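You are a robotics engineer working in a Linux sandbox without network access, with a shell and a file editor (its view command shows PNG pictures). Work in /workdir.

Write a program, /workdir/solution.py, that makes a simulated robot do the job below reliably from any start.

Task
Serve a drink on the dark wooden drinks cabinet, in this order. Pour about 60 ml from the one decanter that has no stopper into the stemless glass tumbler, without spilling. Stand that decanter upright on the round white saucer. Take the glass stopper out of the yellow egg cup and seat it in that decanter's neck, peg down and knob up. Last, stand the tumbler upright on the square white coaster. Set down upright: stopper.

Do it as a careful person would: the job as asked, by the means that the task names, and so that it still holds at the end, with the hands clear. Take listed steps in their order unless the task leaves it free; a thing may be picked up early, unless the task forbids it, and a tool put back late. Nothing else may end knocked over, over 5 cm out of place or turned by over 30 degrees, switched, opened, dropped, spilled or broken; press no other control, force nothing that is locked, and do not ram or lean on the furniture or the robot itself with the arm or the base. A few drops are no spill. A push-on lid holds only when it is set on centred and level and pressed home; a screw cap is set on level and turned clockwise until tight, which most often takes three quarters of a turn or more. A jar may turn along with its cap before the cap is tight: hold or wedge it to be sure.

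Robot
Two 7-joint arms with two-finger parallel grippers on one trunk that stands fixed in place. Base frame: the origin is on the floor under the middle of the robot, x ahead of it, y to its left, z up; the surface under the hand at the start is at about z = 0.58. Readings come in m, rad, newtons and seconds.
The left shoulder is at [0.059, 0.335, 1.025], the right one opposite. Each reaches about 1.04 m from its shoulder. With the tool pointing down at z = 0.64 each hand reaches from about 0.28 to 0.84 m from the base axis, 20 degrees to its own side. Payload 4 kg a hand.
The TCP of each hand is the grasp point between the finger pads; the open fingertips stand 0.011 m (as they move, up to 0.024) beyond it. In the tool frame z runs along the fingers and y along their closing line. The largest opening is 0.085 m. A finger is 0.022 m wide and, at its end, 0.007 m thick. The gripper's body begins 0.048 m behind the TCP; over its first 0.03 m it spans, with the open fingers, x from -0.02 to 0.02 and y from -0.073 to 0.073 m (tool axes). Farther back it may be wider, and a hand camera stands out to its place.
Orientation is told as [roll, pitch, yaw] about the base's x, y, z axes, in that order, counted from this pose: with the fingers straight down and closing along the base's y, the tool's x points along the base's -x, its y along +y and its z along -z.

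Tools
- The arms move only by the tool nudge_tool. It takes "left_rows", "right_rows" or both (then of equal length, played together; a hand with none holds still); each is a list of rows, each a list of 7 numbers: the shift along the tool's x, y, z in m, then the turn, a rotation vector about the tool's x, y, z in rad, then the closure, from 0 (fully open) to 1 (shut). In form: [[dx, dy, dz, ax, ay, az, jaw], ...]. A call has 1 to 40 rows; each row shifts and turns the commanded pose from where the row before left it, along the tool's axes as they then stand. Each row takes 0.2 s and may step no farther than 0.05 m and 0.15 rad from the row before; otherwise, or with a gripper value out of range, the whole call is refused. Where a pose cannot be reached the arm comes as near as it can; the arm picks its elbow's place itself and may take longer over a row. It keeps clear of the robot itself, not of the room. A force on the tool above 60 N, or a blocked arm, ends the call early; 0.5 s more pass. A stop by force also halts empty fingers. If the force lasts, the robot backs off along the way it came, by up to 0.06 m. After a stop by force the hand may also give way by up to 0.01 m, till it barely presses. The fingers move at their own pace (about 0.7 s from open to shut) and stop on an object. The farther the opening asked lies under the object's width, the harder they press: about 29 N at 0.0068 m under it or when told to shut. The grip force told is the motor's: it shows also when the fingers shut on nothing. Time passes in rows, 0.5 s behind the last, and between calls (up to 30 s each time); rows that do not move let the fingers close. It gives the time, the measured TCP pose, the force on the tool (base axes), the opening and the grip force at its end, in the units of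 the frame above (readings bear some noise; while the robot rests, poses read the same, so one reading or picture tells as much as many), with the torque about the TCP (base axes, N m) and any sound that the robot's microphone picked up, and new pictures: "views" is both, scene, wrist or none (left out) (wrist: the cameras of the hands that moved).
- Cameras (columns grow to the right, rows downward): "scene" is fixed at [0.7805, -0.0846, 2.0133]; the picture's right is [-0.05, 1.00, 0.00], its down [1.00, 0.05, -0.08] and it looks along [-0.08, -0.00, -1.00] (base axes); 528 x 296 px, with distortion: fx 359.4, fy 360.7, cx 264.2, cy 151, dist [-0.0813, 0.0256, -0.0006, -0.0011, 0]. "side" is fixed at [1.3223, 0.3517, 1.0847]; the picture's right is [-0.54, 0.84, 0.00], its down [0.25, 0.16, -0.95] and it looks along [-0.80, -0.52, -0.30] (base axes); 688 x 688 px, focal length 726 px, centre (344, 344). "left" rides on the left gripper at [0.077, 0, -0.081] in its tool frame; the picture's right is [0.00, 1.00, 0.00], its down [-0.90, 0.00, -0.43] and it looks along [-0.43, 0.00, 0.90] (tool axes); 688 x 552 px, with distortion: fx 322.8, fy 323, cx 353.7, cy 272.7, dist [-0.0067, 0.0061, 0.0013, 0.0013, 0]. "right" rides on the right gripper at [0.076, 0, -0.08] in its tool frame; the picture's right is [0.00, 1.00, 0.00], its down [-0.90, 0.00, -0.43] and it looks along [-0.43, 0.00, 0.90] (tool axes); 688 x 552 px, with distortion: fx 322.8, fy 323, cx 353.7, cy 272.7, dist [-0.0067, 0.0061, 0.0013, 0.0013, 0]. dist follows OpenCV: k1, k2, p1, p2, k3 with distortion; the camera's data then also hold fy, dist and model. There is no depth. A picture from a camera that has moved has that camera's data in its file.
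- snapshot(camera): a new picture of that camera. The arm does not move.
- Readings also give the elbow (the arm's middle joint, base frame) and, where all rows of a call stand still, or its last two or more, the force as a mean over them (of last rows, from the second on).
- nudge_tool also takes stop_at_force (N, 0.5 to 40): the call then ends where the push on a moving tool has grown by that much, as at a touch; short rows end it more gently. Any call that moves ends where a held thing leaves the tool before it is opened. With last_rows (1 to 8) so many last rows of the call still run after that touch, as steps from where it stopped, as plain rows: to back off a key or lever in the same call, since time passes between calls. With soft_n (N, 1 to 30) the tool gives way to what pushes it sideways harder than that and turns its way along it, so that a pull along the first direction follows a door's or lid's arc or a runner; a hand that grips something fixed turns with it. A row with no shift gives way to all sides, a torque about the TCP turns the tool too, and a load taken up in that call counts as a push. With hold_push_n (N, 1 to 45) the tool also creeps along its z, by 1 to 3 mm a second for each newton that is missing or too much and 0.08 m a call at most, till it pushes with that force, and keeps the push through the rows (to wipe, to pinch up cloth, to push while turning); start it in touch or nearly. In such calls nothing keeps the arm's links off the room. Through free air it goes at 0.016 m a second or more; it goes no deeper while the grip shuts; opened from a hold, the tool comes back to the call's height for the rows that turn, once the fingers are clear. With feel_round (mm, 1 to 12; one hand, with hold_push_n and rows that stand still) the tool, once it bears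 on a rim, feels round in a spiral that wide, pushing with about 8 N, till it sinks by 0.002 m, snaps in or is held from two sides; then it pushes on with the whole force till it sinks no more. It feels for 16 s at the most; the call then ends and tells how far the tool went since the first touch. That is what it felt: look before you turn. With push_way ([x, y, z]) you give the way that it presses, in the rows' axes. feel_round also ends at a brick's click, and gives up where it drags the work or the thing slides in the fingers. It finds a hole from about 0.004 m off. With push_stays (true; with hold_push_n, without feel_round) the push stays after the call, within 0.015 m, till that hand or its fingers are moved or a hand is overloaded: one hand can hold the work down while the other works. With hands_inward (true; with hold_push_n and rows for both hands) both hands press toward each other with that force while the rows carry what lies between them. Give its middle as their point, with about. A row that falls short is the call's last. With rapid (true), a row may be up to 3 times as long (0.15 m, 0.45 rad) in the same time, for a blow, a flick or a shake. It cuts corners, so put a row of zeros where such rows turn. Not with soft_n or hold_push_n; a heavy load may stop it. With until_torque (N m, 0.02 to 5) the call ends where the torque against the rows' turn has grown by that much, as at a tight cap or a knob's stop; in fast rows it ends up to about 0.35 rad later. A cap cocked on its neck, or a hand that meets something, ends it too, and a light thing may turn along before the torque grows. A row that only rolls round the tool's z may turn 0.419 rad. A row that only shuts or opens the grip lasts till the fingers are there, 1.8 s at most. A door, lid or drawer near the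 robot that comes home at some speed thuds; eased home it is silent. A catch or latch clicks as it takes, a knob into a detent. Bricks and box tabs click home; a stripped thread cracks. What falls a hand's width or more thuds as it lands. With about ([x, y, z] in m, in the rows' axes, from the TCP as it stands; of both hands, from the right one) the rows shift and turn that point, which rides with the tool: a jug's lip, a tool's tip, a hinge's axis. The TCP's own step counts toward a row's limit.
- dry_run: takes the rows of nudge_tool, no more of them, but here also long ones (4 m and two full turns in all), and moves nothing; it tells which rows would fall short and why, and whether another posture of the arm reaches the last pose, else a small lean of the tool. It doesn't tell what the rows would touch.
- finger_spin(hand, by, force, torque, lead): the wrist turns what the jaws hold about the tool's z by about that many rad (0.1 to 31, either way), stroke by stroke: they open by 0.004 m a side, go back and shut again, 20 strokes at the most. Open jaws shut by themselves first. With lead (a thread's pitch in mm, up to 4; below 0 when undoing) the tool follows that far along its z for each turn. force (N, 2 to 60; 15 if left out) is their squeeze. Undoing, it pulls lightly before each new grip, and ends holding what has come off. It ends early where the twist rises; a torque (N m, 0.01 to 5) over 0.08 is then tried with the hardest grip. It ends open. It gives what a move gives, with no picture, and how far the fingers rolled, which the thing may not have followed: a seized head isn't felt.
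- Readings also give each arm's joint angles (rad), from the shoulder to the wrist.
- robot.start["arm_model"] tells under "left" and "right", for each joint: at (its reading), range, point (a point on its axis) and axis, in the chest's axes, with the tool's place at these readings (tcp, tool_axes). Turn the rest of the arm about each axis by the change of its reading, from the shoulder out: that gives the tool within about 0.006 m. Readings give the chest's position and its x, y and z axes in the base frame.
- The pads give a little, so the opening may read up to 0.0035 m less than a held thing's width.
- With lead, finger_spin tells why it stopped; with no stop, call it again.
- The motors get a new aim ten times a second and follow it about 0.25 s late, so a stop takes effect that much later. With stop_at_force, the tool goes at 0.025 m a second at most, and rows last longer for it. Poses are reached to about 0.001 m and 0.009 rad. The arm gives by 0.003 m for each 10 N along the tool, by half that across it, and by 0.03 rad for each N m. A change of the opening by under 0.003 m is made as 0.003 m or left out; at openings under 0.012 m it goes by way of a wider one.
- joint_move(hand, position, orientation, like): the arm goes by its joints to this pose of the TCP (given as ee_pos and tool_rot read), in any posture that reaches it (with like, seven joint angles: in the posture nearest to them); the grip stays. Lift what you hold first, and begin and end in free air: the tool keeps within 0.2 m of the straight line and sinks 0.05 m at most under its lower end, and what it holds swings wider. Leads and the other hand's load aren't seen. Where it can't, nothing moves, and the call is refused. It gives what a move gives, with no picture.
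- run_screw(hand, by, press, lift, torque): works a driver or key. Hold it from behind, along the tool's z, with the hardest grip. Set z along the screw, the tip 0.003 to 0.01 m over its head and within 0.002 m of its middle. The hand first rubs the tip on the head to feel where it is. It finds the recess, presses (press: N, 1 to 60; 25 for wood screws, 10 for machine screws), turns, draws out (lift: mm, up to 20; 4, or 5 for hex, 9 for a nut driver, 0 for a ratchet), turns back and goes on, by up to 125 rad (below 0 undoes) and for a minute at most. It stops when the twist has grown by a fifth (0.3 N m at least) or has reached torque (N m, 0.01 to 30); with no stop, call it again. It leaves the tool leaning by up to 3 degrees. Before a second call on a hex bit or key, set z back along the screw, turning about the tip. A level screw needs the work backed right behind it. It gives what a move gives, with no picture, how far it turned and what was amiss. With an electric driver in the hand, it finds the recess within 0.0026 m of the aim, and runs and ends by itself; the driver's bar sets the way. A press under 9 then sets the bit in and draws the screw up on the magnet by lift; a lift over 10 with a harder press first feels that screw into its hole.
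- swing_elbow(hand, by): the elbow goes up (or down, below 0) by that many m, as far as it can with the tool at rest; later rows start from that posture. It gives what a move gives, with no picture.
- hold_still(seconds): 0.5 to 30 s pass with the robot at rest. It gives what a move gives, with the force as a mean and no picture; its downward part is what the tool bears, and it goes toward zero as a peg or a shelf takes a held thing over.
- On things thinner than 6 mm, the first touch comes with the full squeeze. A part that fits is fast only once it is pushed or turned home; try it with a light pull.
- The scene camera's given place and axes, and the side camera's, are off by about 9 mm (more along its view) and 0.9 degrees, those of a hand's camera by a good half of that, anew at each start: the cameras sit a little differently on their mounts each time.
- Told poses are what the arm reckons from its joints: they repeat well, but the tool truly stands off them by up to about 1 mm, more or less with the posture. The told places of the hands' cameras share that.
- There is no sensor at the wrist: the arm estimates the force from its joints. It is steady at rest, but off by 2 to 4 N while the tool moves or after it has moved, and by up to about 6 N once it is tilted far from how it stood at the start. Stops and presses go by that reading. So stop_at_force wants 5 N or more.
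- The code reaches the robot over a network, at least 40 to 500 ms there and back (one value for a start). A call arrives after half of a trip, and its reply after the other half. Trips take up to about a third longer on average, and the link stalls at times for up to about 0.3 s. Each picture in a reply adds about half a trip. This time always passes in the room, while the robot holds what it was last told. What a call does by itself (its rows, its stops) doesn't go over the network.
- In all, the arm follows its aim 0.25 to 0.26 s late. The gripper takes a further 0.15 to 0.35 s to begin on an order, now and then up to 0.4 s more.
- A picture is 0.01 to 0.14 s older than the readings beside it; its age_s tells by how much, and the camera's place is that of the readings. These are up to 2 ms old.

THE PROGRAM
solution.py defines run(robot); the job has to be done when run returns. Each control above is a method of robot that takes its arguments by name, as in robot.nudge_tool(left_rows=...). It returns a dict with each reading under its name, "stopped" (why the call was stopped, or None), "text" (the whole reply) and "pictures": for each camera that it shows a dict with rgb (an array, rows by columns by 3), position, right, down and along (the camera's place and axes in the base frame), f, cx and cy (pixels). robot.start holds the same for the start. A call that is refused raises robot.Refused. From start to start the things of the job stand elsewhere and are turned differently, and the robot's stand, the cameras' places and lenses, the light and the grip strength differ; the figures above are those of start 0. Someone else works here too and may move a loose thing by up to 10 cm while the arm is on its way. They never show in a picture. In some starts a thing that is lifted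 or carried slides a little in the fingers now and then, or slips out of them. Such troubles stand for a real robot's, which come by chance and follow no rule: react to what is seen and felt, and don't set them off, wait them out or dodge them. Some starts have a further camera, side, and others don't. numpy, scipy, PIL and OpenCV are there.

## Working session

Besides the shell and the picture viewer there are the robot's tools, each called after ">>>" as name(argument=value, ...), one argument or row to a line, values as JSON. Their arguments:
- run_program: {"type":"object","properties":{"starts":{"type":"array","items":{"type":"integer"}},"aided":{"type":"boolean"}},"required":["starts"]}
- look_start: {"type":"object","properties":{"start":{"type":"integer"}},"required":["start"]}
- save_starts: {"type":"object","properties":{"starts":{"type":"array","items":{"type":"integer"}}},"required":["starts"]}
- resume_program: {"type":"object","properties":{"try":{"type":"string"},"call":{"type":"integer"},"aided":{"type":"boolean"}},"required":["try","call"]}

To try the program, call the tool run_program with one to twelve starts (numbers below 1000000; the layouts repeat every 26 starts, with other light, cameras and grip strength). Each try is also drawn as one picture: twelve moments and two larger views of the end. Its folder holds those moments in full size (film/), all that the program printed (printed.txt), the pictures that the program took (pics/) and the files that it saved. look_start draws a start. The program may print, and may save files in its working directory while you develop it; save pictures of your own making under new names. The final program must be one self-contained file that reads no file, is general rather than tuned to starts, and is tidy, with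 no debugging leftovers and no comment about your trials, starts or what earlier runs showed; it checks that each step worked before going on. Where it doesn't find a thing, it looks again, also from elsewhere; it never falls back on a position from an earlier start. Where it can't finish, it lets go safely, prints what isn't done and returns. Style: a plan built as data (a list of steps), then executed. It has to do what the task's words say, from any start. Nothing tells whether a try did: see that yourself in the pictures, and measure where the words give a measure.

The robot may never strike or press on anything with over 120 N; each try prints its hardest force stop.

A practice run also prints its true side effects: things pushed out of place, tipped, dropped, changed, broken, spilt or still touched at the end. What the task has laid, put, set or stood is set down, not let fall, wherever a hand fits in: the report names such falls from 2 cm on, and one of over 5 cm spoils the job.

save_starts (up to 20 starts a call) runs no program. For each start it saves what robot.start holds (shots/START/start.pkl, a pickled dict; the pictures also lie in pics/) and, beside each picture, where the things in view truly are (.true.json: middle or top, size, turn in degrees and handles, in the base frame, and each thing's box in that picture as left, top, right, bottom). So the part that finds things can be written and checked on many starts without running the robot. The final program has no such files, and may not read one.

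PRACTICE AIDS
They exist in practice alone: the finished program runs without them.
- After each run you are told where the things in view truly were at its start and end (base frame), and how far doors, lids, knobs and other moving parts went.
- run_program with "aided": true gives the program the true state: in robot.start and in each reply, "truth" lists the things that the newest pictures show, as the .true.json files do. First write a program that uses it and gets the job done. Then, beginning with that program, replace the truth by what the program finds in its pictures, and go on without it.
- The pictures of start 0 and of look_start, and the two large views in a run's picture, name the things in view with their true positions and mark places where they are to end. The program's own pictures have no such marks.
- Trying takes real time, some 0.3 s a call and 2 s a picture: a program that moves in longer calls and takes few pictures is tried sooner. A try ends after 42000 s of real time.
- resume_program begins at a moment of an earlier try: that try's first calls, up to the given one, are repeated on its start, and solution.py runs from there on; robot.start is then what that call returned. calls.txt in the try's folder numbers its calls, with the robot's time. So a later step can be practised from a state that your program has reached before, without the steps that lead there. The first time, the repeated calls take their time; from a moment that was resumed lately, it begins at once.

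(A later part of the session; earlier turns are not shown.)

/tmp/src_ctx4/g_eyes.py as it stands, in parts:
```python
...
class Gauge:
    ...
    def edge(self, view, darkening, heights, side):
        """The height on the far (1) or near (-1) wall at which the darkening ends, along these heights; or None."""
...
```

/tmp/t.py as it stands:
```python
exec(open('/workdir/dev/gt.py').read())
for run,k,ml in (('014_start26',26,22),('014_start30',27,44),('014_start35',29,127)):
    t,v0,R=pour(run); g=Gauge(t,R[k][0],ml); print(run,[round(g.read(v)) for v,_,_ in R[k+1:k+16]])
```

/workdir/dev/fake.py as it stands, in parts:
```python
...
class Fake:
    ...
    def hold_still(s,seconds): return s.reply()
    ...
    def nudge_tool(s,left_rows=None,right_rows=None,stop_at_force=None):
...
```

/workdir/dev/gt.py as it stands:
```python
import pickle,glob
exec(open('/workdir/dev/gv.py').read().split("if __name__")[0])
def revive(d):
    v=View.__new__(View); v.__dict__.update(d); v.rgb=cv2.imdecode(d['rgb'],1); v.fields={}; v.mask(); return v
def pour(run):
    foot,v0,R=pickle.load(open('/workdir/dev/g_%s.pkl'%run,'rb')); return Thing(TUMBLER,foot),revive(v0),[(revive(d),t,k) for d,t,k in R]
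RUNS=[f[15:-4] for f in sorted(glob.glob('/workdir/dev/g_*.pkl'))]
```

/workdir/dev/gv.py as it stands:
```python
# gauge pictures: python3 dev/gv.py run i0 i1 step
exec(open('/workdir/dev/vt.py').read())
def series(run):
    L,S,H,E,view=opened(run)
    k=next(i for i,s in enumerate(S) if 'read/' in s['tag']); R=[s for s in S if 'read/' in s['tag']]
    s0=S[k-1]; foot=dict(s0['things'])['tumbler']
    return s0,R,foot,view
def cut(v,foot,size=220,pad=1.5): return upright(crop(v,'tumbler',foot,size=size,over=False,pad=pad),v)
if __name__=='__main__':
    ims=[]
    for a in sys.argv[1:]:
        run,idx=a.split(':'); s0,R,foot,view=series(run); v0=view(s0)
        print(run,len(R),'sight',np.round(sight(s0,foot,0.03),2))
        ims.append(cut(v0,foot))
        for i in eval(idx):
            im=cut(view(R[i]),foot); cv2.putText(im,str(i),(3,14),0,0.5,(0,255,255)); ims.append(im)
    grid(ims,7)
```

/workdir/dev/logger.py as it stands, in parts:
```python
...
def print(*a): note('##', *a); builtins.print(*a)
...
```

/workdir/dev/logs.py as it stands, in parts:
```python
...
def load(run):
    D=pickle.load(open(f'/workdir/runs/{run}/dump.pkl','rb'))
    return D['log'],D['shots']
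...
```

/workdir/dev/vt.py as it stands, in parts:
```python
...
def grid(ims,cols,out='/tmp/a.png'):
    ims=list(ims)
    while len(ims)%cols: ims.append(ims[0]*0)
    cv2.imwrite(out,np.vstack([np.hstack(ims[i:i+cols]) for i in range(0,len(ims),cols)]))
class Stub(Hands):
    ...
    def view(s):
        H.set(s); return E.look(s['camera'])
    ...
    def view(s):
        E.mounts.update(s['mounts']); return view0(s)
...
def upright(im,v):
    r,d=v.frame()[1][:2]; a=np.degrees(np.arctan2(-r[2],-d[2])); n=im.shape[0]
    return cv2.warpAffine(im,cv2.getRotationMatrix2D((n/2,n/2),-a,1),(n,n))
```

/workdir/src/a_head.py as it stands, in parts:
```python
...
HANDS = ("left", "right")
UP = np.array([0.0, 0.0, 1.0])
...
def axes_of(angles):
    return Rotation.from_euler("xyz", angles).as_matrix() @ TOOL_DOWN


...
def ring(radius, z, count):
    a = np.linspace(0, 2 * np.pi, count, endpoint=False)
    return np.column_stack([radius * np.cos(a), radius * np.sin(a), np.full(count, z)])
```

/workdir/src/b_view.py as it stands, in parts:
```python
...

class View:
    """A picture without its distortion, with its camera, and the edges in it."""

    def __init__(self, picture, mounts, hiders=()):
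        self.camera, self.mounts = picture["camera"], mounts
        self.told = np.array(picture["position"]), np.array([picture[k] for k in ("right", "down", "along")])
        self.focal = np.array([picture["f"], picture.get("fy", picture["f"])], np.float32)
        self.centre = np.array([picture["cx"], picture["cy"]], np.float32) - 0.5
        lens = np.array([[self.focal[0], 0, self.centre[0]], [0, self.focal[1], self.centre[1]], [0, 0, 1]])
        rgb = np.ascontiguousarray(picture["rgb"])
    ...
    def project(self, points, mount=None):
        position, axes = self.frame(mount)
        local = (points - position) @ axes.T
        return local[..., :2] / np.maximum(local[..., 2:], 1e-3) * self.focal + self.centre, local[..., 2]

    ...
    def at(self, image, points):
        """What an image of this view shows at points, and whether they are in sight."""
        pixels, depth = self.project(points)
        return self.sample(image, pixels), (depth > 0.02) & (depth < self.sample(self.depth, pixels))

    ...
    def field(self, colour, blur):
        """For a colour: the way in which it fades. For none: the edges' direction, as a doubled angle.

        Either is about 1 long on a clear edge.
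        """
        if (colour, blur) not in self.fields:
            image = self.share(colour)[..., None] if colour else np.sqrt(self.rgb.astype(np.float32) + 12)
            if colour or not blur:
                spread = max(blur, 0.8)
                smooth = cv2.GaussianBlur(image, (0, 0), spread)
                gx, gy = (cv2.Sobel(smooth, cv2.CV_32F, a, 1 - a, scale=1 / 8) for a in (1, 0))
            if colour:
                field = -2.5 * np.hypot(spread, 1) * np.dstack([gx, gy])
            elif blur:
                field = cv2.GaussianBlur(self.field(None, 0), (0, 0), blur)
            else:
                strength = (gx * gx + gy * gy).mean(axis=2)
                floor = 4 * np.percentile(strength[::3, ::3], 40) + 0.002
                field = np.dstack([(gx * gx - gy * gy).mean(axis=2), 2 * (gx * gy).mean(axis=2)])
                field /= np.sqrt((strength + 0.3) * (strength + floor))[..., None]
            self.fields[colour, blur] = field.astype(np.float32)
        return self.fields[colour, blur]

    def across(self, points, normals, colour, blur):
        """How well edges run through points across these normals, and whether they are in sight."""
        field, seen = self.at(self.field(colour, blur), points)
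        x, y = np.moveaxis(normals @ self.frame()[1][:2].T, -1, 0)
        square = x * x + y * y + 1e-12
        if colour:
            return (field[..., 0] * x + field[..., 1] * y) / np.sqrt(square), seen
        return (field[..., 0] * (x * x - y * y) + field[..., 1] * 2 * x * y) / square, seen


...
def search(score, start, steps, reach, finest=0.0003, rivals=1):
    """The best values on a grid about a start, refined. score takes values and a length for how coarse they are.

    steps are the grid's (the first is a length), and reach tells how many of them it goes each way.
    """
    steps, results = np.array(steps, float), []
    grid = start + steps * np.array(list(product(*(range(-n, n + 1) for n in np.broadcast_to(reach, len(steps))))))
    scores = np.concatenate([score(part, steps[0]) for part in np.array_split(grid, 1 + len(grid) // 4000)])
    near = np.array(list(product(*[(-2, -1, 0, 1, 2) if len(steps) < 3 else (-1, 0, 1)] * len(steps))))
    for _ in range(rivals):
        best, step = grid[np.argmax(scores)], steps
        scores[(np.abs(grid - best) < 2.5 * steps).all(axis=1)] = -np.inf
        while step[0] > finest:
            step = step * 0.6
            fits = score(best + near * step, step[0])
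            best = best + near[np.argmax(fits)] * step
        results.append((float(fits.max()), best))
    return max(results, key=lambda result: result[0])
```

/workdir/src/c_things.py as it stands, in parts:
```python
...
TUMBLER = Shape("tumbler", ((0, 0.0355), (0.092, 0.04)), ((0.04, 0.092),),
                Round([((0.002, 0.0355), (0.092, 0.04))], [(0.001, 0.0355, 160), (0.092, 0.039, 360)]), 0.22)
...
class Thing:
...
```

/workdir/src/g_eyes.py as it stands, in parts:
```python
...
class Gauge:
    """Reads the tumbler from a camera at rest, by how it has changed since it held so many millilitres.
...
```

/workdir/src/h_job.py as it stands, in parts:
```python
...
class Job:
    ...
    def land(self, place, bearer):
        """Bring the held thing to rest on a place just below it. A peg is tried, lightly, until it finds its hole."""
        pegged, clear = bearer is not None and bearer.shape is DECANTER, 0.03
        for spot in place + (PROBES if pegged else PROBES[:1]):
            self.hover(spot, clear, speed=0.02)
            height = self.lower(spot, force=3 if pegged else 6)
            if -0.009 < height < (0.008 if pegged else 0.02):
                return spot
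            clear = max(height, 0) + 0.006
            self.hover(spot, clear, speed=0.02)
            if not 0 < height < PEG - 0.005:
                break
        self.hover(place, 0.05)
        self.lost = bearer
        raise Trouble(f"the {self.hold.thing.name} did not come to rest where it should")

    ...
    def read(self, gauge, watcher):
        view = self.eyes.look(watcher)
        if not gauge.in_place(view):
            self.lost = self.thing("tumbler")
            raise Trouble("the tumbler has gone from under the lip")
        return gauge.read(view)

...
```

```bash
cd /workdir && python3 - <<'EOF'
p='src/b_view.py'; s=open(p).read()
s=s.replace('''        Either is about 1 long on a clear edge.
''','''        Either is about CLEAR_EDGE long on a clear edge. Only the last few are kept, to spare memory.
''')
s=s.replace('''                field = -2.5 * np.hypot(spread, 1) * np.dstack([gx, gy])
''','''                field = -2.5 * CLEAR_EDGE * np.hypot(spread, 1) * np.dstack([gx, gy])
''')
s=s.replace('''                field /= np.sqrt((strength + 0.3) * (strength + floor))[..., None]
            self.fields[colour, blur] = field.astype(np.float32)
''','''                field *= CLEAR_EDGE / np.sqrt((strength + 0.3) * (strength + floor))[..., None]
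            if len(self.fields) > 5:
                del self.fields[next(iter(self.fields))]
            self.fields[colour, blur] = np.rint(field).astype(np.int16)
''')
s=s.replace('''        field, seen = self.at(self.field(colour, blur), points)
''','''        field, seen = self.at(self.field(colour, blur), points)
        field = field / np.float32(CLEAR_EDGE)
''')
s=s.replace('''
class View:''','''
CLEAR_EDGE = 4000


class View:''',1)
s=s.replace("1 + len(grid) // 4000","1 + len(grid) // 1000")
open(p,'w').write(s)
EOF
OMP_NUM_THREADS=1 python3 /tmp/t.py; for s in 62 63 64 65 66 68 69; do echo "== $s"; grep -hE "TRUEMOVE|STOPPED|REFUSED|NOWATCH|lower|take|END decanter|seek" runs/018_start$s/notes.txt | sed -E 's/ f [0-9.]+ .*//; s/ it found no way.*//' | cut -c1-150 | tr '\n' '|'; echo; grep  "^[0-9]* read" runs/018_start$s/notes.txt | awk '$8>0{printf "%s:%s ", $6,$8}'; echo; done
```

```text
import 93
load 140
views 172
cab 187 0.652069255
all 292 22.138192212
[(6, [('white', 0.5), (None, 0), (None, 2), (None, 1), (None, 8), (None, 4)])]
== 62
52 take right decanter dip 0 draw 90 cost 4.9 w 0.0328|REFUSED 63 joint_move left [ 0.06  1.76  0.    1.24  1.25 -1.66 -0.14]|160 lower 2.2|187 take right stopper dip 30 draw 0 cost 0.5 w 0.0396|202 lower 1.9|223 take left tumbler dip 25 draw 0 cost 0.3 w 0.0785|238 lower -0.5|END decanter {'centre': [0.837, -0.255, 0.689], 'tilt': 2}|
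98.7:25 98.9:31 99.2:46 99.0:48 98.9:46 99.2:46 99.5:58 99.5:56 99.7:56 99.9:59 100.1:61 100.3:68 93.3:65 93.3:64 93.3:64 
== 63
49 take right decanter dip 7 draw 90 cost 7.7 w 0.0337|140 lower 0.9|REFUSED 149 joint_move right [ 1.21  1.82  0.9   1.01  0.57  1.36 -2.35]|170 take right stopper dip 50 draw 0 cost 0.5 w 0.0396|186 lower 10.3|190 lower -0.9|210 take left tumbler dip 25 draw 0 cost 1.4 w 0.0776|225 lower -0.0|END decanter {'centre': [0.695, -0.274, 0.688], 'tilt': 2}|
92.4:68 85.4:23 85.4:23 85.4:23 92.3:30 92.9:36 93.3:45 93.3:45 93.6:62 86.6:58 86.6:56 86.6:55 
== 64
33 watch NOWATCH|45 take left decanter dip -0 draw 0 cost 3.0 w 0.0333|141 lower 2.4|175 take left decanter dip 7 draw 0 cost 0.4 w 0.0347|190 lower 0.8|217 take left stopper dip 70 draw 0 cost 0.6 w 0.0395|233 lower -0.6|256 take right tumbler dip 40 draw 0 cost 1.6 w 0.078|272 lower 2.5|END decanter {'centre': [0.695, 0.345, 0.688], 'tilt': 1}|
96.0:1 96.9:26 97.2:31 97.7:38 98.0:49 97.9:56 98.0:58 98.1:60 98.2:61 98.4:67 91.4:63 91.4:63 91.4:63 
== 65
51 take right decanter dip -0 draw 60 cost 3.4 w 0.0333|160 lower 4.1|187 take right decanter dip 7 draw 0 cost 0.5 w 0.0337|201 lower 2.3|228 take right stopper dip 50 draw 0 cost 0.7 w 0.0396|244 lower 8.3|248 lower 7.8|269 take left tumbler dip 40 draw 0 cost 0.3 w 0.0788|284 lower 0.3|END decanter {'centre': [0.767, -0.227, 0.688], 'tilt': 4}|
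101.4:4 102.2:25 102.4:39 102.3:48 102.1:46 102.2:44 102.6:52 102.7:58 102.7:59 102.8:61 102.9:63 95.9:58 95.9:58 95.9:58 
== 66
47 take left tumbler dip 40 draw 0 cost 9.4 w 0.0784|61 lower -0.2|82 take left decanter dip 0 draw 0 cost 2.4 w 0.0332|170 lower 3.1|196 take left stopper dip 88 draw 0 cost 0.5 w 0.0396|212 lower 11.6|216 lower 11.6|219 lower 0.1|239 take left tumbler dip 40 draw 0 cost 10.3 w 0.0772|254 lower -0.9|263 watch NOWATCH|274 take left tumbler dip 40 draw 0 cost 4.0 w 0.0784|289 lower 0.2|END decanter {'centre': [0.624, 0.316, 0.689], 'tilt': 2}|
94.2:15 94.8:22 95.4:29 96.0:46 95.9:52 95.8:57 95.8:57 96.0:61 96.1:63 89.1:60 89.1:59 89.1:59 
== 68
48 take right decanter dip -0 draw 90 cost 4.9 w 0.0333|134 lower 1.2|152 watch NOWATCH|163 take right decanter dip 7 draw 0 cost 0.4 w 0.0339|179 lower 3.3|208 take right stopper dip 70 draw 0 cost 0.6 w 0.0396|223 lower -1.9|244 take left tumbler dip 25 draw 0 cost 0.4 w 0.078|259 lower 1.6|END decanter {'centre': [0.656, -0.372, 0.689], 'tilt': 1}|
92.4:17 92.9:24 93.5:34 94.0:45 94.1:49 94.1:56 94.2:61 87.2:62 87.2:60 87.2:60 
== 69
48 take right decanter dip 0 draw 90 cost 3.4 w 0.0333|145 lower 4.8|REFUSED 156 joint_move right [ 1.03  1.64  0.44  1.33 -1.81 -1.36  0.25]|177 take right stopper dip 50 draw 0 cost 0.7 w 0.0396|193 lower 9.1|197 lower 8.8|200 lower -1.3|221 take left tumbler dip 40 draw 0 cost 0.2 w 0.0775|236 lower 0.7|END decanter {'centre': [0.754, -0.276, 0.689], 'tilt': 2}|
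97.8:3 98.7:19 99.3:30 99.8:49 99.7:49 99.8:56 99.8:57 100.0:61 100.2:63 93.2:61 93.2:61 93.2:61 
```

```bash
cd /workdir && for s in 64 65 68 63; do echo "== $s"; grep -hE "see_in_hand decanter|confirm saucer|confirm decanter .*tilt|lower|take .* decanter" runs/018_start$s/notes.txt | sed -E 's/ w 0.0[0-9]+$//' | cut -c1-150 | head -22; done
```

```text
== 64
45 take left decanter dip -0 draw 0 cost 3.0 w 0.0333 f 35.8 decanter 0.00 tilt 0.0 true 0 err (0.5 1.6 -0.5)
135 see_in_hand decanter 0.36 tilt 2.8 true 4 err (-1.6 -0.3 2.2)
135 confirm saucer lr fit 0.52 shift (0.7 -0.7) err (-1.2 -0.2)
139 see_in_hand decanter 0.37 tilt 0.3 true 2 err (-1.2 -0.4 1.4)
139 confirm saucer lr fit 0.57 shift (0.0 -0.2) err (-1.2 -0.4)
141 lower 2.4
146 confirm decanter lr fit 0.34 shift (8.5 8.6) err (5.2 5.2) tilt 3
158 confirm decanter lrrl fit 0.33 shift (-0.8 -0.5) err (4.4 4.7) tilt 3
168 confirm decanter lr fit 0.30 shift (-0.7 0.5) err (3.7 5.2) tilt 3
172 confirm decanter lr fit 0.32 shift (0.6 -0.3) err (4.3 4.8) tilt 3
175 take left decanter dip 7 draw 0 cost 0.4 w 0.0347 f 36.1 decanter 0.00 tilt 0.7 true 4 err (2.1 4.1 0.5)
184 see_in_hand decanter 0.26 tilt 1.9 true 1 err (0.4 -0.6 -0.2)
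184 confirm saucer lr fit 0.71 shift (7.1 5.3) err (-0.1 0.9)
188 see_in_hand decanter 0.24 tilt 1.1 true 1 err (0.7 -0.7 0.4)
188 confirm saucer lr fit 0.70 shift (0.0 0.0) err (-0.1 0.9)
190 lower 0.8
195 confirm decanter lr fit 0.30 shift (-3.5 -3.9) err (-1.6 -2.0) tilt 2
201 confirm decanter lrrl fit 0.34 shift (-0.1 0.4) err (-1.7 -1.6) tilt 2
226 confirm decanter lr fit 0.28 shift (-0.2 0.2) err (-1.9 -1.5) tilt 2
230 confirm decanter lr fit 0.29 shift (1.2 0.7) err (-0.5 -1.0) tilt 2
233 lower -0.6
272 lower 2.5
== 65
51 take right decanter dip -0 draw 60 cost 3.4 w 0.0333 f 25.9 decanter 0.00 tilt 0.0 true 0 err (1.6 -1.1 -0.5)
154 see_in_hand decanter 0.25 tilt 3.4 true 1 err (0.2 -1.1 3.1)
154 confirm saucer lr fit 0.59 shift (-0.3 -0.8) err (0.4 -2.0)
158 see_in_hand decanter 0.30 tilt 0.6 true 2 err (-0.2 -1.3 3.3)
158 confirm saucer lr fit 0.60 shift (0.0 0.3) err (0.4 -1.8)
160 lower 4.1
165 confirm decanter lr fit 0.27 shift (10.8 -9.0) err (7.1 -7.7) tilt 4
171 confirm decanter lrlr fit 0.25 shift (-0.2 1.5) err (6.9 -6.2) tilt 4
180 confirm decanter lr fit 0.24 shift (-0.2 -0.5) err (6.7 -6.8) tilt 4
184 confirm decanter lr fit 0.24 shift (0.2 0.8) err (6.9 -5.9) tilt 4
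187 take right decanter dip 7 draw 0 cost 0.5 w 0.0337 f 25.9 decanter 0.00 tilt 0.4 true 5 err (7.2 -5.2 -0.5)
195 see_in_hand decanter 0.25 tilt 1.9 true 4 err (-0.8 -0.8 3.4)
195 confirm saucer lr fit 0.62 shift (-1.6 -3.7) err (-0.2 -1.5)
199 see_in_hand decanter 0.28 tilt 0.4 true 2 err (0.2 -0.5 1.5)
199 confirm saucer lr fit 0.63 shift (0.0 0.3) err (-0.2 -1.2)
201 lower 2.3
206 confirm decanter lr fit 0.29 shift (5.5 -2.5) err (4.3 -3.8) tilt 2
212 confirm decanter lrlr fit 0.33 shift (-0.1 -0.2) err (4.2 -4.0) tilt 2
237 confirm decanter lr fit 0.38 shift (-1.6 -2.0) err (2.5 -6.0) tilt 2
241 confirm decanter lr fit 0.35 shift (-1.2 -1.6) err (3.0 -5.6) tilt 2
244 lower 8.3
248 lower 7.8
== 68
48 take right decanter dip -0 draw 90 cost 4.9 w 0.0333 f 40.0 decanter 0.00 tilt 0.0 true 0 err (0.3 0.6 -0.5)
128 see_in_hand decanter 0.26 tilt 1.3 true 1 err (1.0 0.0 -0.9)
128 confirm saucer lr fit 0.66 shift (1.3 3.6) err (-0.1 4.1)
132 see_in_hand decanter 0.27 tilt 0.4 true 0 err (0.0 0.2 -1.1)
132 confirm saucer lr fit 0.68 shift (-0.2 -0.6) err (-0.2 3.5)
134 lower 1.2
139 confirm decanter lr fit 0.29 shift (-0.7 -18.4) err (0.1 -9.9) tilt 5
150 confirm decanter lrlr fit 0.28 shift (-0.8 2.6) err (-0.7 -7.2) tilt 5
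157 confirm decanter r fit 0.25 shift (1.8 -2.1) err (1.0 -9.3) tilt 5
160 confirm decanter r fit 0.26 shift (-1.6 -1.0) err (-0.6 -10.3) tilt 5
163 take right decanter dip 7 draw 0 cost 0.4 w 0.0339 f 40.8 decanter 0.00 tilt 0.9 true 5 err (2.3 -9.4 -0.5)
173 see_in_hand decanter 0.25 tilt 3.6 true 3 err (0.2 -0.0 1.2)
173 confirm saucer lr fit 0.66 shift (-10.9 -5.5) err (-2.1 2.1)
177 see_in_hand decanter 0.23 tilt 0.3 true 0 err (-0.5 1.2 1.9)
177 confirm saucer lr fit 0.64 shift (0.0 0.0) err (-2.1 2.1)
179 lower 3.3
184 confirm decanter lr fit 0.33 shift (4.6 -8.6) err (2.4 -5.5) tilt 1
191 confirm decanter lrlr fit 0.34 shift (-1.1 3.3) err (1.4 -2.3) tilt 1
217 confirm decanter lr fit 0.30 shift (-0.7 -0.9) err (0.7 -3.1) tilt 1
221 confirm decanter lr fit 0.33 shift (-2.9 2.4) err (-1.5 0.1) tilt 1
223 lower -1.9
259 lower 1.6
== 63
49 take right decanter dip 7 draw 90 cost 7.7 w 0.0337 f 40.8 decanter 0.00 tilt 0.2 true 0 err (0.1 0.8 -0.5)
134 see_in_hand decanter 0.36 tilt 0.5 true 1 err (0.6 -0.4 1.9)
134 confirm saucer lr fit 0.61 shift (1.1 0.0) err (1.4 0.3)
138 see_in_hand decanter 0.38 tilt 0.3 true 1 err (-0.4 0.4 1.1)
138 confirm saucer lr fit 0.62 shift (-0.3 0.0) err (1.1 0.3)
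140 lower 0.9
145 confirm decanter lr fit 0.38 shift (2.0 -2.9) err (2.2 -2.5) tilt 1
151 confirm decanter lrlr fit 0.40 shift (0.6 -1.4) err (2.7 -3.9) tilt 1
179 confirm decanter lr fit 0.27 shift (3.5 -4.8) err (6.2 -8.7) tilt 1
183 confirm decanter lr fit 0.27 shift (2.1 -4.4) err (4.8 -8.3) tilt 1
186 lower 10.3
190 lower -0.9
225 lower -0.0
```

```bash
cd /workdir && sed -i 's/if -0.009 < height < (0.008 if pegged else 0.02):/if -0.009 < height < (0.006 if pegged else 0.02):/' src/h_job.py && cat > dev/gend.py <<'EOF'
# last gauge picture of each run, with the outline that 60 ml would have
exec(open('/workdir/dev/gv.py').read().split("if __name__")[0])
ims=[]
for run in sys.argv[1:]:
    try: s0,R,foot,view=series(run)
    except Exception as e: print(run,repr(e)[:40]); continue
    g=Gauge(Thing(TUMBLER,foot),view(s0),0); r=[g.read(view(s)) for s in R[-8:]]; v=view(R[-1]); f=np.median(g.floors or [0.012])
    uv=v.project(foot+ring(0.042,0.03,12))[0]; c=uv.mean(0); k=180/np.ptp(uv,axis=0).max(); M=np.array([[k,0,110-k*c[0]],[0,k,110-k*c[1]]])
    im=cv2.warpAffine(v.rgb[:,:,::-1].copy(),M,(220,220),flags=cv2.INTER_CUBIC); im=(255*(im/im.max())**0.7).astype(np.uint8)
    for q in v.project(foot+ring(0.034,f+0.0168,20))[0]*k+M[:,2]: cv2.circle(im,(int(q[0]*16),int(q[1]*16)),16,(0,255,255),-1,cv2.LINE_AA,4)
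    im=upright(im,v); cv2.putText(im,'%s %d'%(run[9:],r[-1]),(3,14),0,0.5,(0,255,0)); ims.append(im)
grid(ims,min(7,len(ims)))
EOF
python3 dev/gend.py 018_start{62,63,64,65,66,68,69}
```

```text
(no output)
```

View /tmp/a.png

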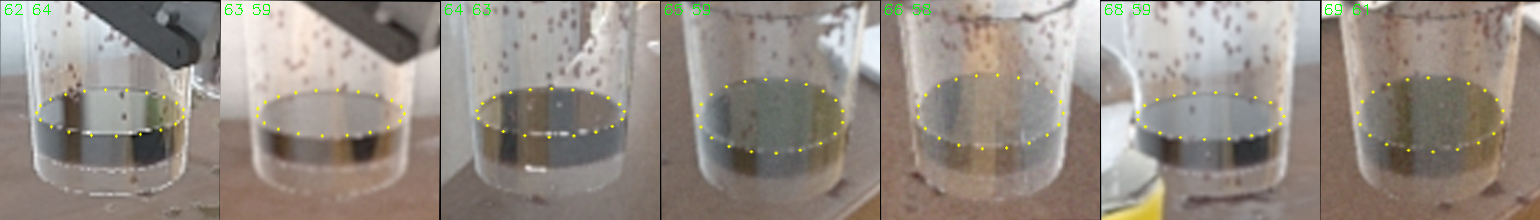

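View /workdir/runs/018_start65/film.png

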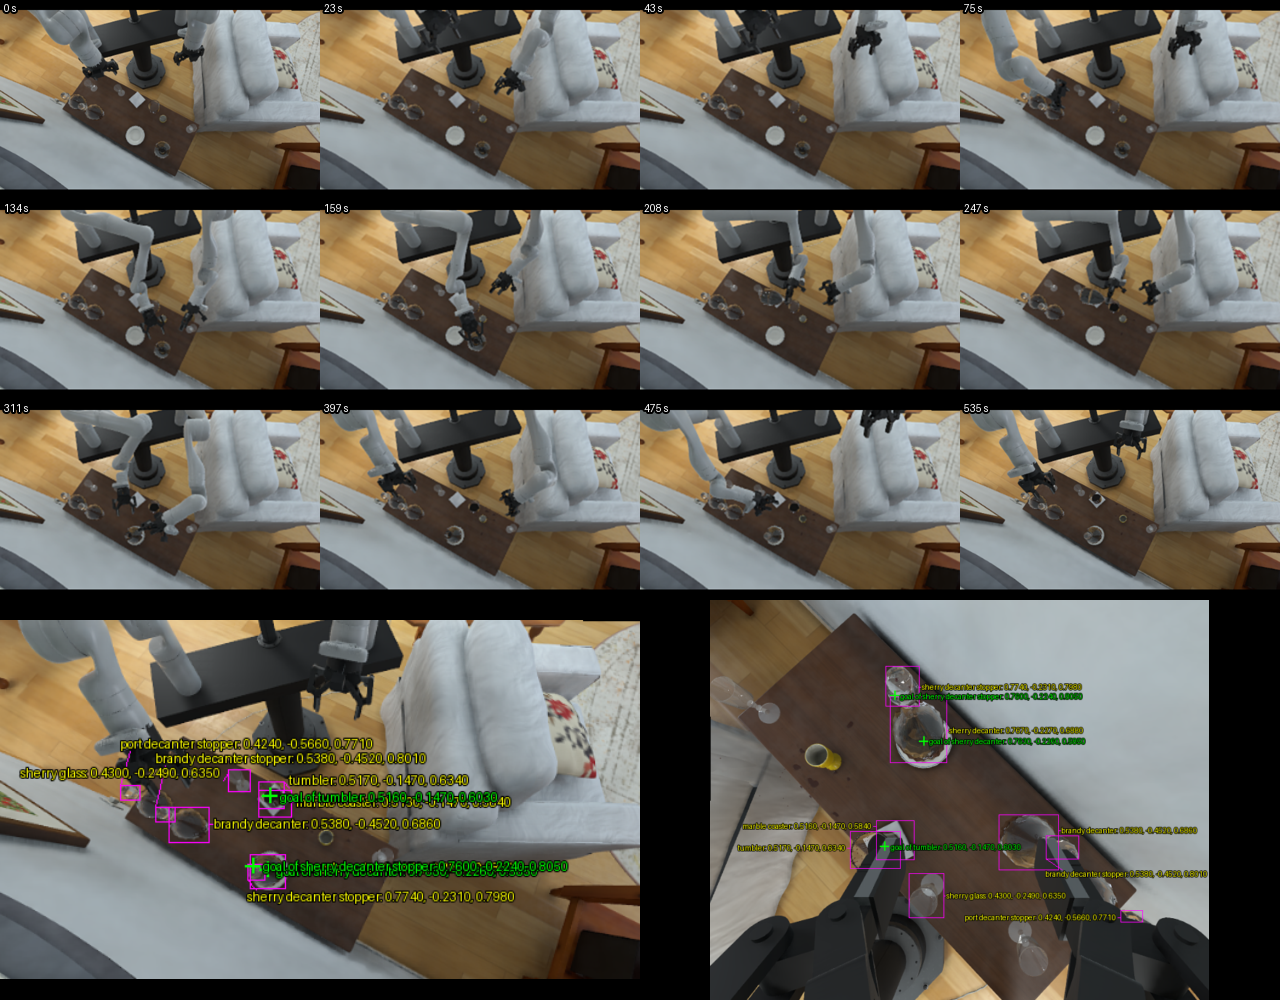

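```bash
cd /workdir && cat > /tmp/t.py <<'EOF'
import pickle,numpy as np,glob,re
for run in sorted(glob.glob('runs/01[148]_*')):
    try: d=pickle.load(open(run+'/dump.pkl','rb'))
    except Exception: continue
    last=None; out=[]
    for i,(name,tag,kw,r) in enumerate(d['log']):
        T={t['name']:t for t in r.get('truth') or []}
        if 'saucer' in T: sau=T['saucer']
        if 'sherry decanter' in T and 'put' in tag or 'take' in tag and 'sherry decanter' in T:
            t=T['sherry decanter']; c=np.array(t['centre']); o=c[:2]-sau['top'][:2]
            if np.hypot(*o)<0.03:
                s='%d:(%.0f %.0f z%.0f t%d s%.0f,%.0f)'%(i,*(1000*o),1000*c[2]-688,t['tilt'],*(1000*np.array(sau['top'][:2])%100))
                if s.split(':')[1]!=last: out.append(s)
                last=s.split(':')[1]
    print(run[5:],' '.join(out))
print(t); print(sau)
EOF
python3 /tmp/t.py
```

```text
011_start26 130:(6 -1 z23 t7 s72,44) 131:(6 -4 z25 t6 s72,44) 132:(6 -4 z24 t7 s72,44) 135:(8 4 z44 t8 s72,44) 136:(8 5 z44 t8 s72,44) 139:(8 7 z43 t9 s72,44) 140:(8 8 z5 t9 s72,44) 141:(0 7 z3 t8 s72,44)
011_start27 241:(-4 -1 z124 t3 s80,48) 242:(-3 0 z27 t3 s80,48) 243:(-3 0 z28 t3 s80,48) 246:(0 2 z33 t0 s80,48) 247:(-1 1 z32 t0 s80,48) 250:(0 1 z28 t0 s80,48) 251:(0 1 z2 t0 s80,48) 252:(0 -2 z1 t2 s80,48) 365:(1 -1 z1 t2 s80,48)
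011_start30 133:(0 0 z121 t3 s80,76) 134:(1 0 z27 t3 s80,76) 135:(1 0 z28 t3 s80,76) 138:(0 -2 z34 t1 s80,76) 139:(-1 -2 z34 t1 s80,76) 142:(0 -2 z28 t1 s80,76) 143:(0 -1 z2 t1 s80,76) 144:(-1 4 z1 t4 s80,76) 164:(0 3 z1 t2 s80,76) 165:(0 2 z1 t2 s80,77) 168:(0 2 z1 t2 s77,80) 169:(6 -1 z136 t1 s73,83) 170:(5 -2 z136 t2 s73,83) 171:(6 -6 z35 t1 s73,83) 172:(5 -7 z35 t1 s73,83) 173:(5 -6 z35 t1 s73,83) 176:(6 -6 z33 t2 s73,83) 180:(6 -7 z29 t2 s73,83) 181:(4 -7 z3 t2 s74,83) 182:(1 -1 z1 t6 s73,83)
014_start26 271:(-4 0 z127 t0 s72,44) 272:(-4 1 z31 t0 s72,44) 273:(-4 1 z32 t0 s72,44) 276:(0 -4 z29 t1 s72,44) 277:(1 -4 z29 t1 s72,44) 280:(0 -4 z25 t1 s72,44) 281:(0 -3 z2 t1 s72,44) 282:(1 -3 z2 t1 s71,44) 283:(1 0 z0 t1 s72,43)
014_start29 160:(-1 1 z34 t0 s2,27) 165:(-1 -1 z34 t0 s2,27) 169:(-2 -1 z29 t0 s2,27) 170:(-1 -1 z2 t0 s2,27) 171:(0 2 z0 t2 s2,27) 214:(-1 3 z0 t2 s2,27) 215:(-1 3 z0 t3 s2,27)
014_start30 140:(-1 0 z126 t3 s80,76) 141:(0 1 z32 t2 s80,76) 145:(0 -1 z32 t1 s80,76) 146:(0 0 z32 t1 s80,76) 149:(2 0 z27 t1 s80,76) 150:(1 0 z1 t1 s80,76) 151:(0 -3 z0 t3 s80,76) 191:(1 -3 z0 t3 s80,76)
014_start33 213:(-1 0 z33 t0 s67,7) 214:(-1 -1 z34 t0 s67,7) 218:(2 -2 z31 t1 s67,7) 222:(2 -3 z25 t1 s67,7) 223:(2 -2 z2 t1 s67,7) 224:(1 -1 z1 t1 s67,7) 225:(0 0 z1 t1 s68,6)
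014_start35 143:(1 -1 z129 t2 s92,57) 144:(2 -2 z35 t2 s92,57) 148:(1 -2 z36 t1 s92,57) 149:(1 -3 z36 t1 s92,57) 152:(1 -2 z30 t0 s92,57) 153:(0 1 z1 t0 s92,54) 154:(0 1 z1 t1 s92,54)
014_start48 174:(-2 4 z125 t2 s14,37) 175:(-2 4 z32 t2 s14,37) 179:(1 2 z33 t0 s14,37) 180:(1 1 z33 t0 s14,37) 183:(2 1 z28 t0 s14,37) 184:(1 0 z2 t1 s14,37) 185:(0 -1 z1 t1 s14,37)
018_start62 150:(-1 -1 z126 t0 s37,43) 151:(0 -1 z32 t1 s37,43) 155:(0 -1 z35 t0 s37,43) 156:(1 -1 z34 t0 s37,43) 158:(1 -1 z35 t0 s37,43) 159:(0 -2 z30 t0 s37,43) 160:(0 -1 z2 t0 s36,43) 161:(0 2 z1 t2 s37,43)
018_start63 130:(2 -3 z125 t1 s93,27) 131:(2 -2 z31 t1 s93,27) 135:(0 0 z33 t1 s93,27) 136:(1 0 z33 t1 s93,27) 139:(2 0 z29 t1 s93,27) 140:(1 -1 z1 t1 s93,28) 141:(1 -1 z0 t1 s93,28) 189:(2 -2 z0 t2 s93,28)
018_start64 131:(-7 -3 z128 t4 s90,42) 132:(-8 -3 z32 t4 s90,42) 133:(-7 -3 z32 t4 s90,42) 136:(0 1 z33 t2 s90,42) 137:(0 1 z34 t2 s90,42) 140:(0 -1 z28 t1 s90,42) 141:(0 0 z1 t1 s90,42) 142:(2 3 z0 t3 s90,42) 175:(3 3 z0 t4 s90,42) 176:(3 2 z0 t3 s90,42) 177:(4 2 z15 t1 s96,46) 178:(1 0 z15 t2 s96,46) 179:(0 0 z129 t1 s96,46) 180:(-5 -7 z35 t1 s96,46) 181:(-6 -7 z35 t1 s96,46) 185:(-1 0 z36 t0 s96,46) 186:(-1 2 z36 t1 s96,46) 189:(-1 0 z30 t1 s96,46) 190:(0 1 z1 t0 s96,46) 191:(-2 -1 z0 t2 s96,46) 232:(-1 -1 z0 t1 s96,46)
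018_start65 150:(-7 5 z125 t1 s64,78) 151:(-6 5 z32 t1 s64,78) 152:(-7 5 z32 t1 s64,78) 155:(0 0 z32 t2 s64,78) 159:(1 -2 z27 t2 s64,78) 160:(1 -1 z1 t2 s64,78) 161:(4 -2 z1 t4 s64,77) 187:(4 -2 z1 t5 s64,77) 189:(5 -1 z15 t4 s63,74) 190:(5 0 z131 t4 s63,74) 191:(-6 7 z36 t4 s63,74) 192:(-5 6 z36 t4 s63,74) 196:(0 0 z32 t2 s63,74) 197:(0 -1 z31 t2 s63,74) 198:(0 -1 z32 t2 s63,74) 200:(0 0 z29 t1 s63,74) 201:(0 0 z1 t1 s63,74) 202:(1 0 z1 t2 s63,74) 243:(3 -1 z1 t4 s63,74) 248:(4 -1 z0 t4 s63,74)
018_start66 160:(2 -3 z127 t4 s26,17) 161:(4 -3 z32 t4 s26,17) 162:(5 -3 z32 t4 s26,17) 165:(1 0 z34 t1 s26,17) 167:(1 1 z34 t1 s26,17) 169:(1 2 z29 t0 s26,17) 170:(2 0 z2 t0 s26,17) 171:(-2 -1 z1 t2 s26,17)
018_start68 124:(1 -3 z128 t4 s65,33) 125:(-2 0 z32 t1 s65,33) 129:(-1 4 z36 t0 s65,33) 133:(0 5 z32 t1 s65,33) 134:(0 3 z3 t1 s65,33) 135:(0 -4 z1 t5 s64,32) 163:(-1 -4 z1 t5 s64,32) 166:(4 -3 z15 t3 s56,29) 167:(5 -2 z15 t4 s56,29) 168:(5 -2 z130 t4 s56,29) 169:(4 16 z34 t3 s56,29) 170:(5 16 z35 t3 s56,29) 174:(-3 2 z34 t0 s56,29) 178:(-2 1 z29 t0 s56,29) 179:(-2 0 z2 t0 s56,30) 180:(0 -1 z1 t1 s56,29)
018_start69 135:(4 -2 z125 t4 s54,26) 136:(2 -2 z33 t4 s54,26) 140:(3 0 z35 t0 s54,26) 141:(3 1 z35 t0 s54,26) 144:(2 1 z27 t0 s54,26) 145:(2 0 z2 t1 s54,26) 146:(-1 -1 z1 t2 s54,26) 196:(-1 -2 z1 t2 s54,26) 197:(0 -2 z1 t2 s54,26)
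{'name': 'sherry decanter', 'centre': [0.754, -0.276, 0.689], 'size': [0.104, 0.101, 0.201], 'yaw': -10.0, 'tilt': 2, 'foot_top_z': [0.587, 0.791]}
{'name': 'saucer', 'top': [0.754, -0.274, 0.585], 'size': [0.064, 0.064], 'yaw': -179.0}
```

```bash
cd /workdir && cat > dev/stir.py <<'EOF'
H, RHO, ORBITS, END = %s
def run(robot):
    st = dict(robot.hold_still(seconds=0.5))
    h = next(h for h in HANDS if 0.028 < st[h + '_gripper_width'] < 0.04); o = HANDS[h == 'left']
    pose = lambda: (np.array(st[h + '_ee_pos']), axes_of(st[h + '_tool_rot']))
    def go(shifts, jaw=1.0, **k):
        R = pose()[1]; st.update(robot.nudge_tool(**{h + '_rows': [[*map(float, np.array(s) @ R), 0, 0, 0, jaw] for s in shifts]}, **k))
    def tell(w):
        T = {t['name']: t for t in robot.snapshot(camera=o)['truth']}; d, s = T['sherry decanter'], T['saucer']
        print(w, np.round(1000 * (np.array(d['centre']) - s['top'])), 'tilt', d['tilt'], 'saucer', s['top'][:2], s['yaw'], 'tcp', np.round(1000 * pose()[0], 1), st[h + '_ft_force'])
    go([-0.0016 * UP] * 28, stop_at_force=6); tell('touch')
    go([H / 3 * UP] * 3); tell('up')
    t = np.linspace(0, 1, 38); r = (RHO + (END - RHO) * t) * np.minimum(1, t * 10 + 0.25); a = 2 * np.pi * ORBITS * t
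    P = np.vstack([np.zeros(3), np.column_stack([r * np.cos(a), r * np.sin(a), 0 * a]), np.zeros(3)])
    go(np.diff(P, axis=0)); robot.hold_still(seconds=1.0); tell('stirred')
    go([-0.001 * UP] * 20, stop_at_force=6); tell('landed')
    go([0 * UP], jaw=0.1); robot.hold_still(seconds=1.0); tell('free')
EOF
cat > dev/stir.sh <<'EOF'
cd /workdir; (cat src/a_head.py; sed "s/%s/$1/" dev/stir.py) > solution.py
EOF
bash dev/stir.sh "0.006, 0.012, 3, 0.003"; sed -n '131,136p' runs/018_start68/calls.txt
```

```text
131 301.9 s snapshot
132 302.6 s snapshot
133 305.0 s nudge_tool
134 310.0 s nudge_tool
135 312.8 s nudge_tool
136 316.1 s nudge_tool
```

>>> resume_program(
  try="018_start68",
  call=133,
  aided=true,
)

```text
start 68: the program ran to its end; ended at 330 s after 13 calls; force stops 0; side effects: none; picture: runs/019_start68/film.png
truly, at the start (base frame, m): sherry decanter middle [0.917, -0.043, 0.681], turned -115.0 degrees; tumbler middle [0.777, -0.21, 0.626], turned 73.0 degrees; saucer top [0.665, -0.367, 0.585], turned -36.0 degrees; sherry decanter stopper middle [0.75, -0.042, 0.651], turned -45.0 degrees; marble coaster middle [0.483, -0.262, 0.584], turned 65.0 degrees; brandy decanter stopper middle [0.573, -0.488, 0.801], turned -45.0 degrees; port decanter stopper middle [0.46, -0.601, 0.771], turned -45.0 degrees; sherry glass middle [0.406, -0.343, 0.635], turned -45.0 degrees; brandy decanter middle [0.573, -0.488, 0.686], turned -45.0 degrees; port decanter middle [0.46, -0.601, 0.671], turned -45.0 degrees; sherry glass middle [0.307, -0.542, 0.635], turned -45.0 degrees
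truly, at the end (base frame, m): sherry decanter middle [0.665, -0.371, 0.689], turned 177.0 degrees; tumbler middle [0.777, -0.21, 0.626], turned 73.0 degrees; saucer top [0.665, -0.368, 0.585], turned -37.0 degrees; sherry decanter stopper middle [0.75, -0.042, 0.651], turned -45.0 degrees; marble coaster middle [0.483, -0.262, 0.584], turned 65.0 degrees; brandy decanter stopper middle [0.573, -0.488, 0.801], turned -45.0 degrees; blue-rimmed saucer middle [0.665, -0.368, 0.589], turned -37.0 degrees; brandy decanter middle [0.573, -0.488, 0.686], turned -45.0 degrees; egg cup middle [0.75, -0.042, 0.611], turned -45.0 degrees; sherry glass middle [0.809, 0.06, 0.635], turned -45.0 degrees; sherry glass middle [0.406, -0.343, 0.635], turned -45.0 degrees; port decanter stopper middle [0.46, -0.601, 0.771], turned -45.0 degrees; port decanter middle [0.46, -0.601, 0.671], turned -45.0 degrees; sherry glass middle [0.307, -0.542, 0.635], turned -45.0 degrees
truly, parts that move: left glass slider slides from 0 (shut) to 360 (open) mm: 0 at the start, 0 to 0 on the way, 0 at the end
touch [  1.   3. 106.] tilt 1 saucer [0.665, -0.367] -36.0 tcp [ 667.5 -365.8  767.2] [1.4, -0.1, -7.1]
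up [  0.   4. 111.] tilt 1 saucer [0.665, -0.367] -36.0 tcp [ 666.3 -364.7  772. ] [1.6, 0.3, -11.8]
stirred [  1.   4. 111.] tilt 1 saucer [0.665, -0.367] -36.0 tcp [ 667.1 -364.6  772.6] [3.3, -0.5, -9.7]
landed [  0.   3. 105.] tilt 1 saucer [0.665, -0.367] -36.0 tcp [ 666.9 -365.9  766.8] [2.1, 0.6, -5.7]
free [  0.  -3. 104.] tilt 5 saucer [0.665, -0.368] -37.0 tcp [ 666.8 -365.4  766.8] [2.0, 1.5, 1.6]
```

```bash
cd /workdir && bash dev/stir.sh "0.002, 0.011, 3, 0.002"
```

```text
(no output)
```

>>> resume_program(
  try="018_start68",
  call=133,
  aided=true,
)

```text
start 68: the program ran to its end; ended at 329 s after 13 calls; force stops 0; side effects: none; picture: runs/020_start68/film.png
truly, at the start (base frame, m): sherry decanter middle [0.917, -0.043, 0.681], turned -115.0 degrees; tumbler middle [0.777, -0.21, 0.626], turned 73.0 degrees; saucer top [0.665, -0.367, 0.585], turned -36.0 degrees; sherry decanter stopper middle [0.75, -0.042, 0.651], turned -45.0 degrees; marble coaster middle [0.483, -0.262, 0.584], turned 65.0 degrees; brandy decanter stopper middle [0.573, -0.488, 0.801], turned -45.0 degrees; port decanter stopper middle [0.46, -0.601, 0.771], turned -45.0 degrees; sherry glass middle [0.406, -0.343, 0.635], turned -45.0 degrees; brandy decanter middle [0.573, -0.488, 0.686], turned -45.0 degrees; port decanter middle [0.46, -0.601, 0.671], turned -45.0 degrees; sherry glass middle [0.307, -0.542, 0.635], turned -45.0 degrees
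truly, at the end (base frame, m): sherry decanter middle [0.659, -0.361, 0.689], turned 178.0 degrees; tumbler middle [0.777, -0.21, 0.626], turned 73.0 degrees; saucer top [0.662, -0.361, 0.585], turned 5.0 degrees; sherry decanter stopper middle [0.75, -0.042, 0.651], turned -45.0 degrees; marble coaster middle [0.483, -0.262, 0.584], turned 65.0 degrees; brandy decanter stopper middle [0.573, -0.488, 0.801], turned -45.0 degrees; blue-rimmed saucer middle [0.662, -0.361, 0.589], turned 5.0 degrees; brandy decanter middle [0.573, -0.488, 0.686], turned -45.0 degrees; egg cup middle [0.75, -0.042, 0.611], turned -45.0 degrees; sherry glass middle [0.809, 0.06, 0.635], turned -45.0 degrees; sherry glass middle [0.406, -0.343, 0.635], turned -45.0 degrees; port decanter stopper middle [0.46, -0.601, 0.771], turned -45.0 degrees; port decanter middle [0.46, -0.601, 0.671], turned -45.0 degrees; sherry glass middle [0.307, -0.542, 0.635], turned -45.0 degrees
touch [  1.   3. 106.] tilt 1 saucer [0.665, -0.367] -36.0 tcp [ 667.5 -365.8  767.2] [1.4, -0.1, -7.1]
up [  0.   3. 106.] tilt 1 saucer [0.665, -0.367] -36.0 tcp [ 666.6 -365.4  767.4] [2.4, 0.1, -10.3]
stirred [  5.  -2. 107.] tilt 1 saucer [0.661, -0.361] 5.0 tcp [ 667.  -365.   768.7] [3.3, -0.6, -10.1]
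landed [  4.  -2. 106.] tilt 1 saucer [0.661, -0.361] 5.0 tcp [ 666.5 -365.4  767.3] [2.9, 0.5, -5.8]
free [ -3.   0. 104.] tilt 3 saucer [0.662, -0.361] 5.0 tcp [ 666.9 -365.7  766.7] [3.5, 1.2, 1.0]
```

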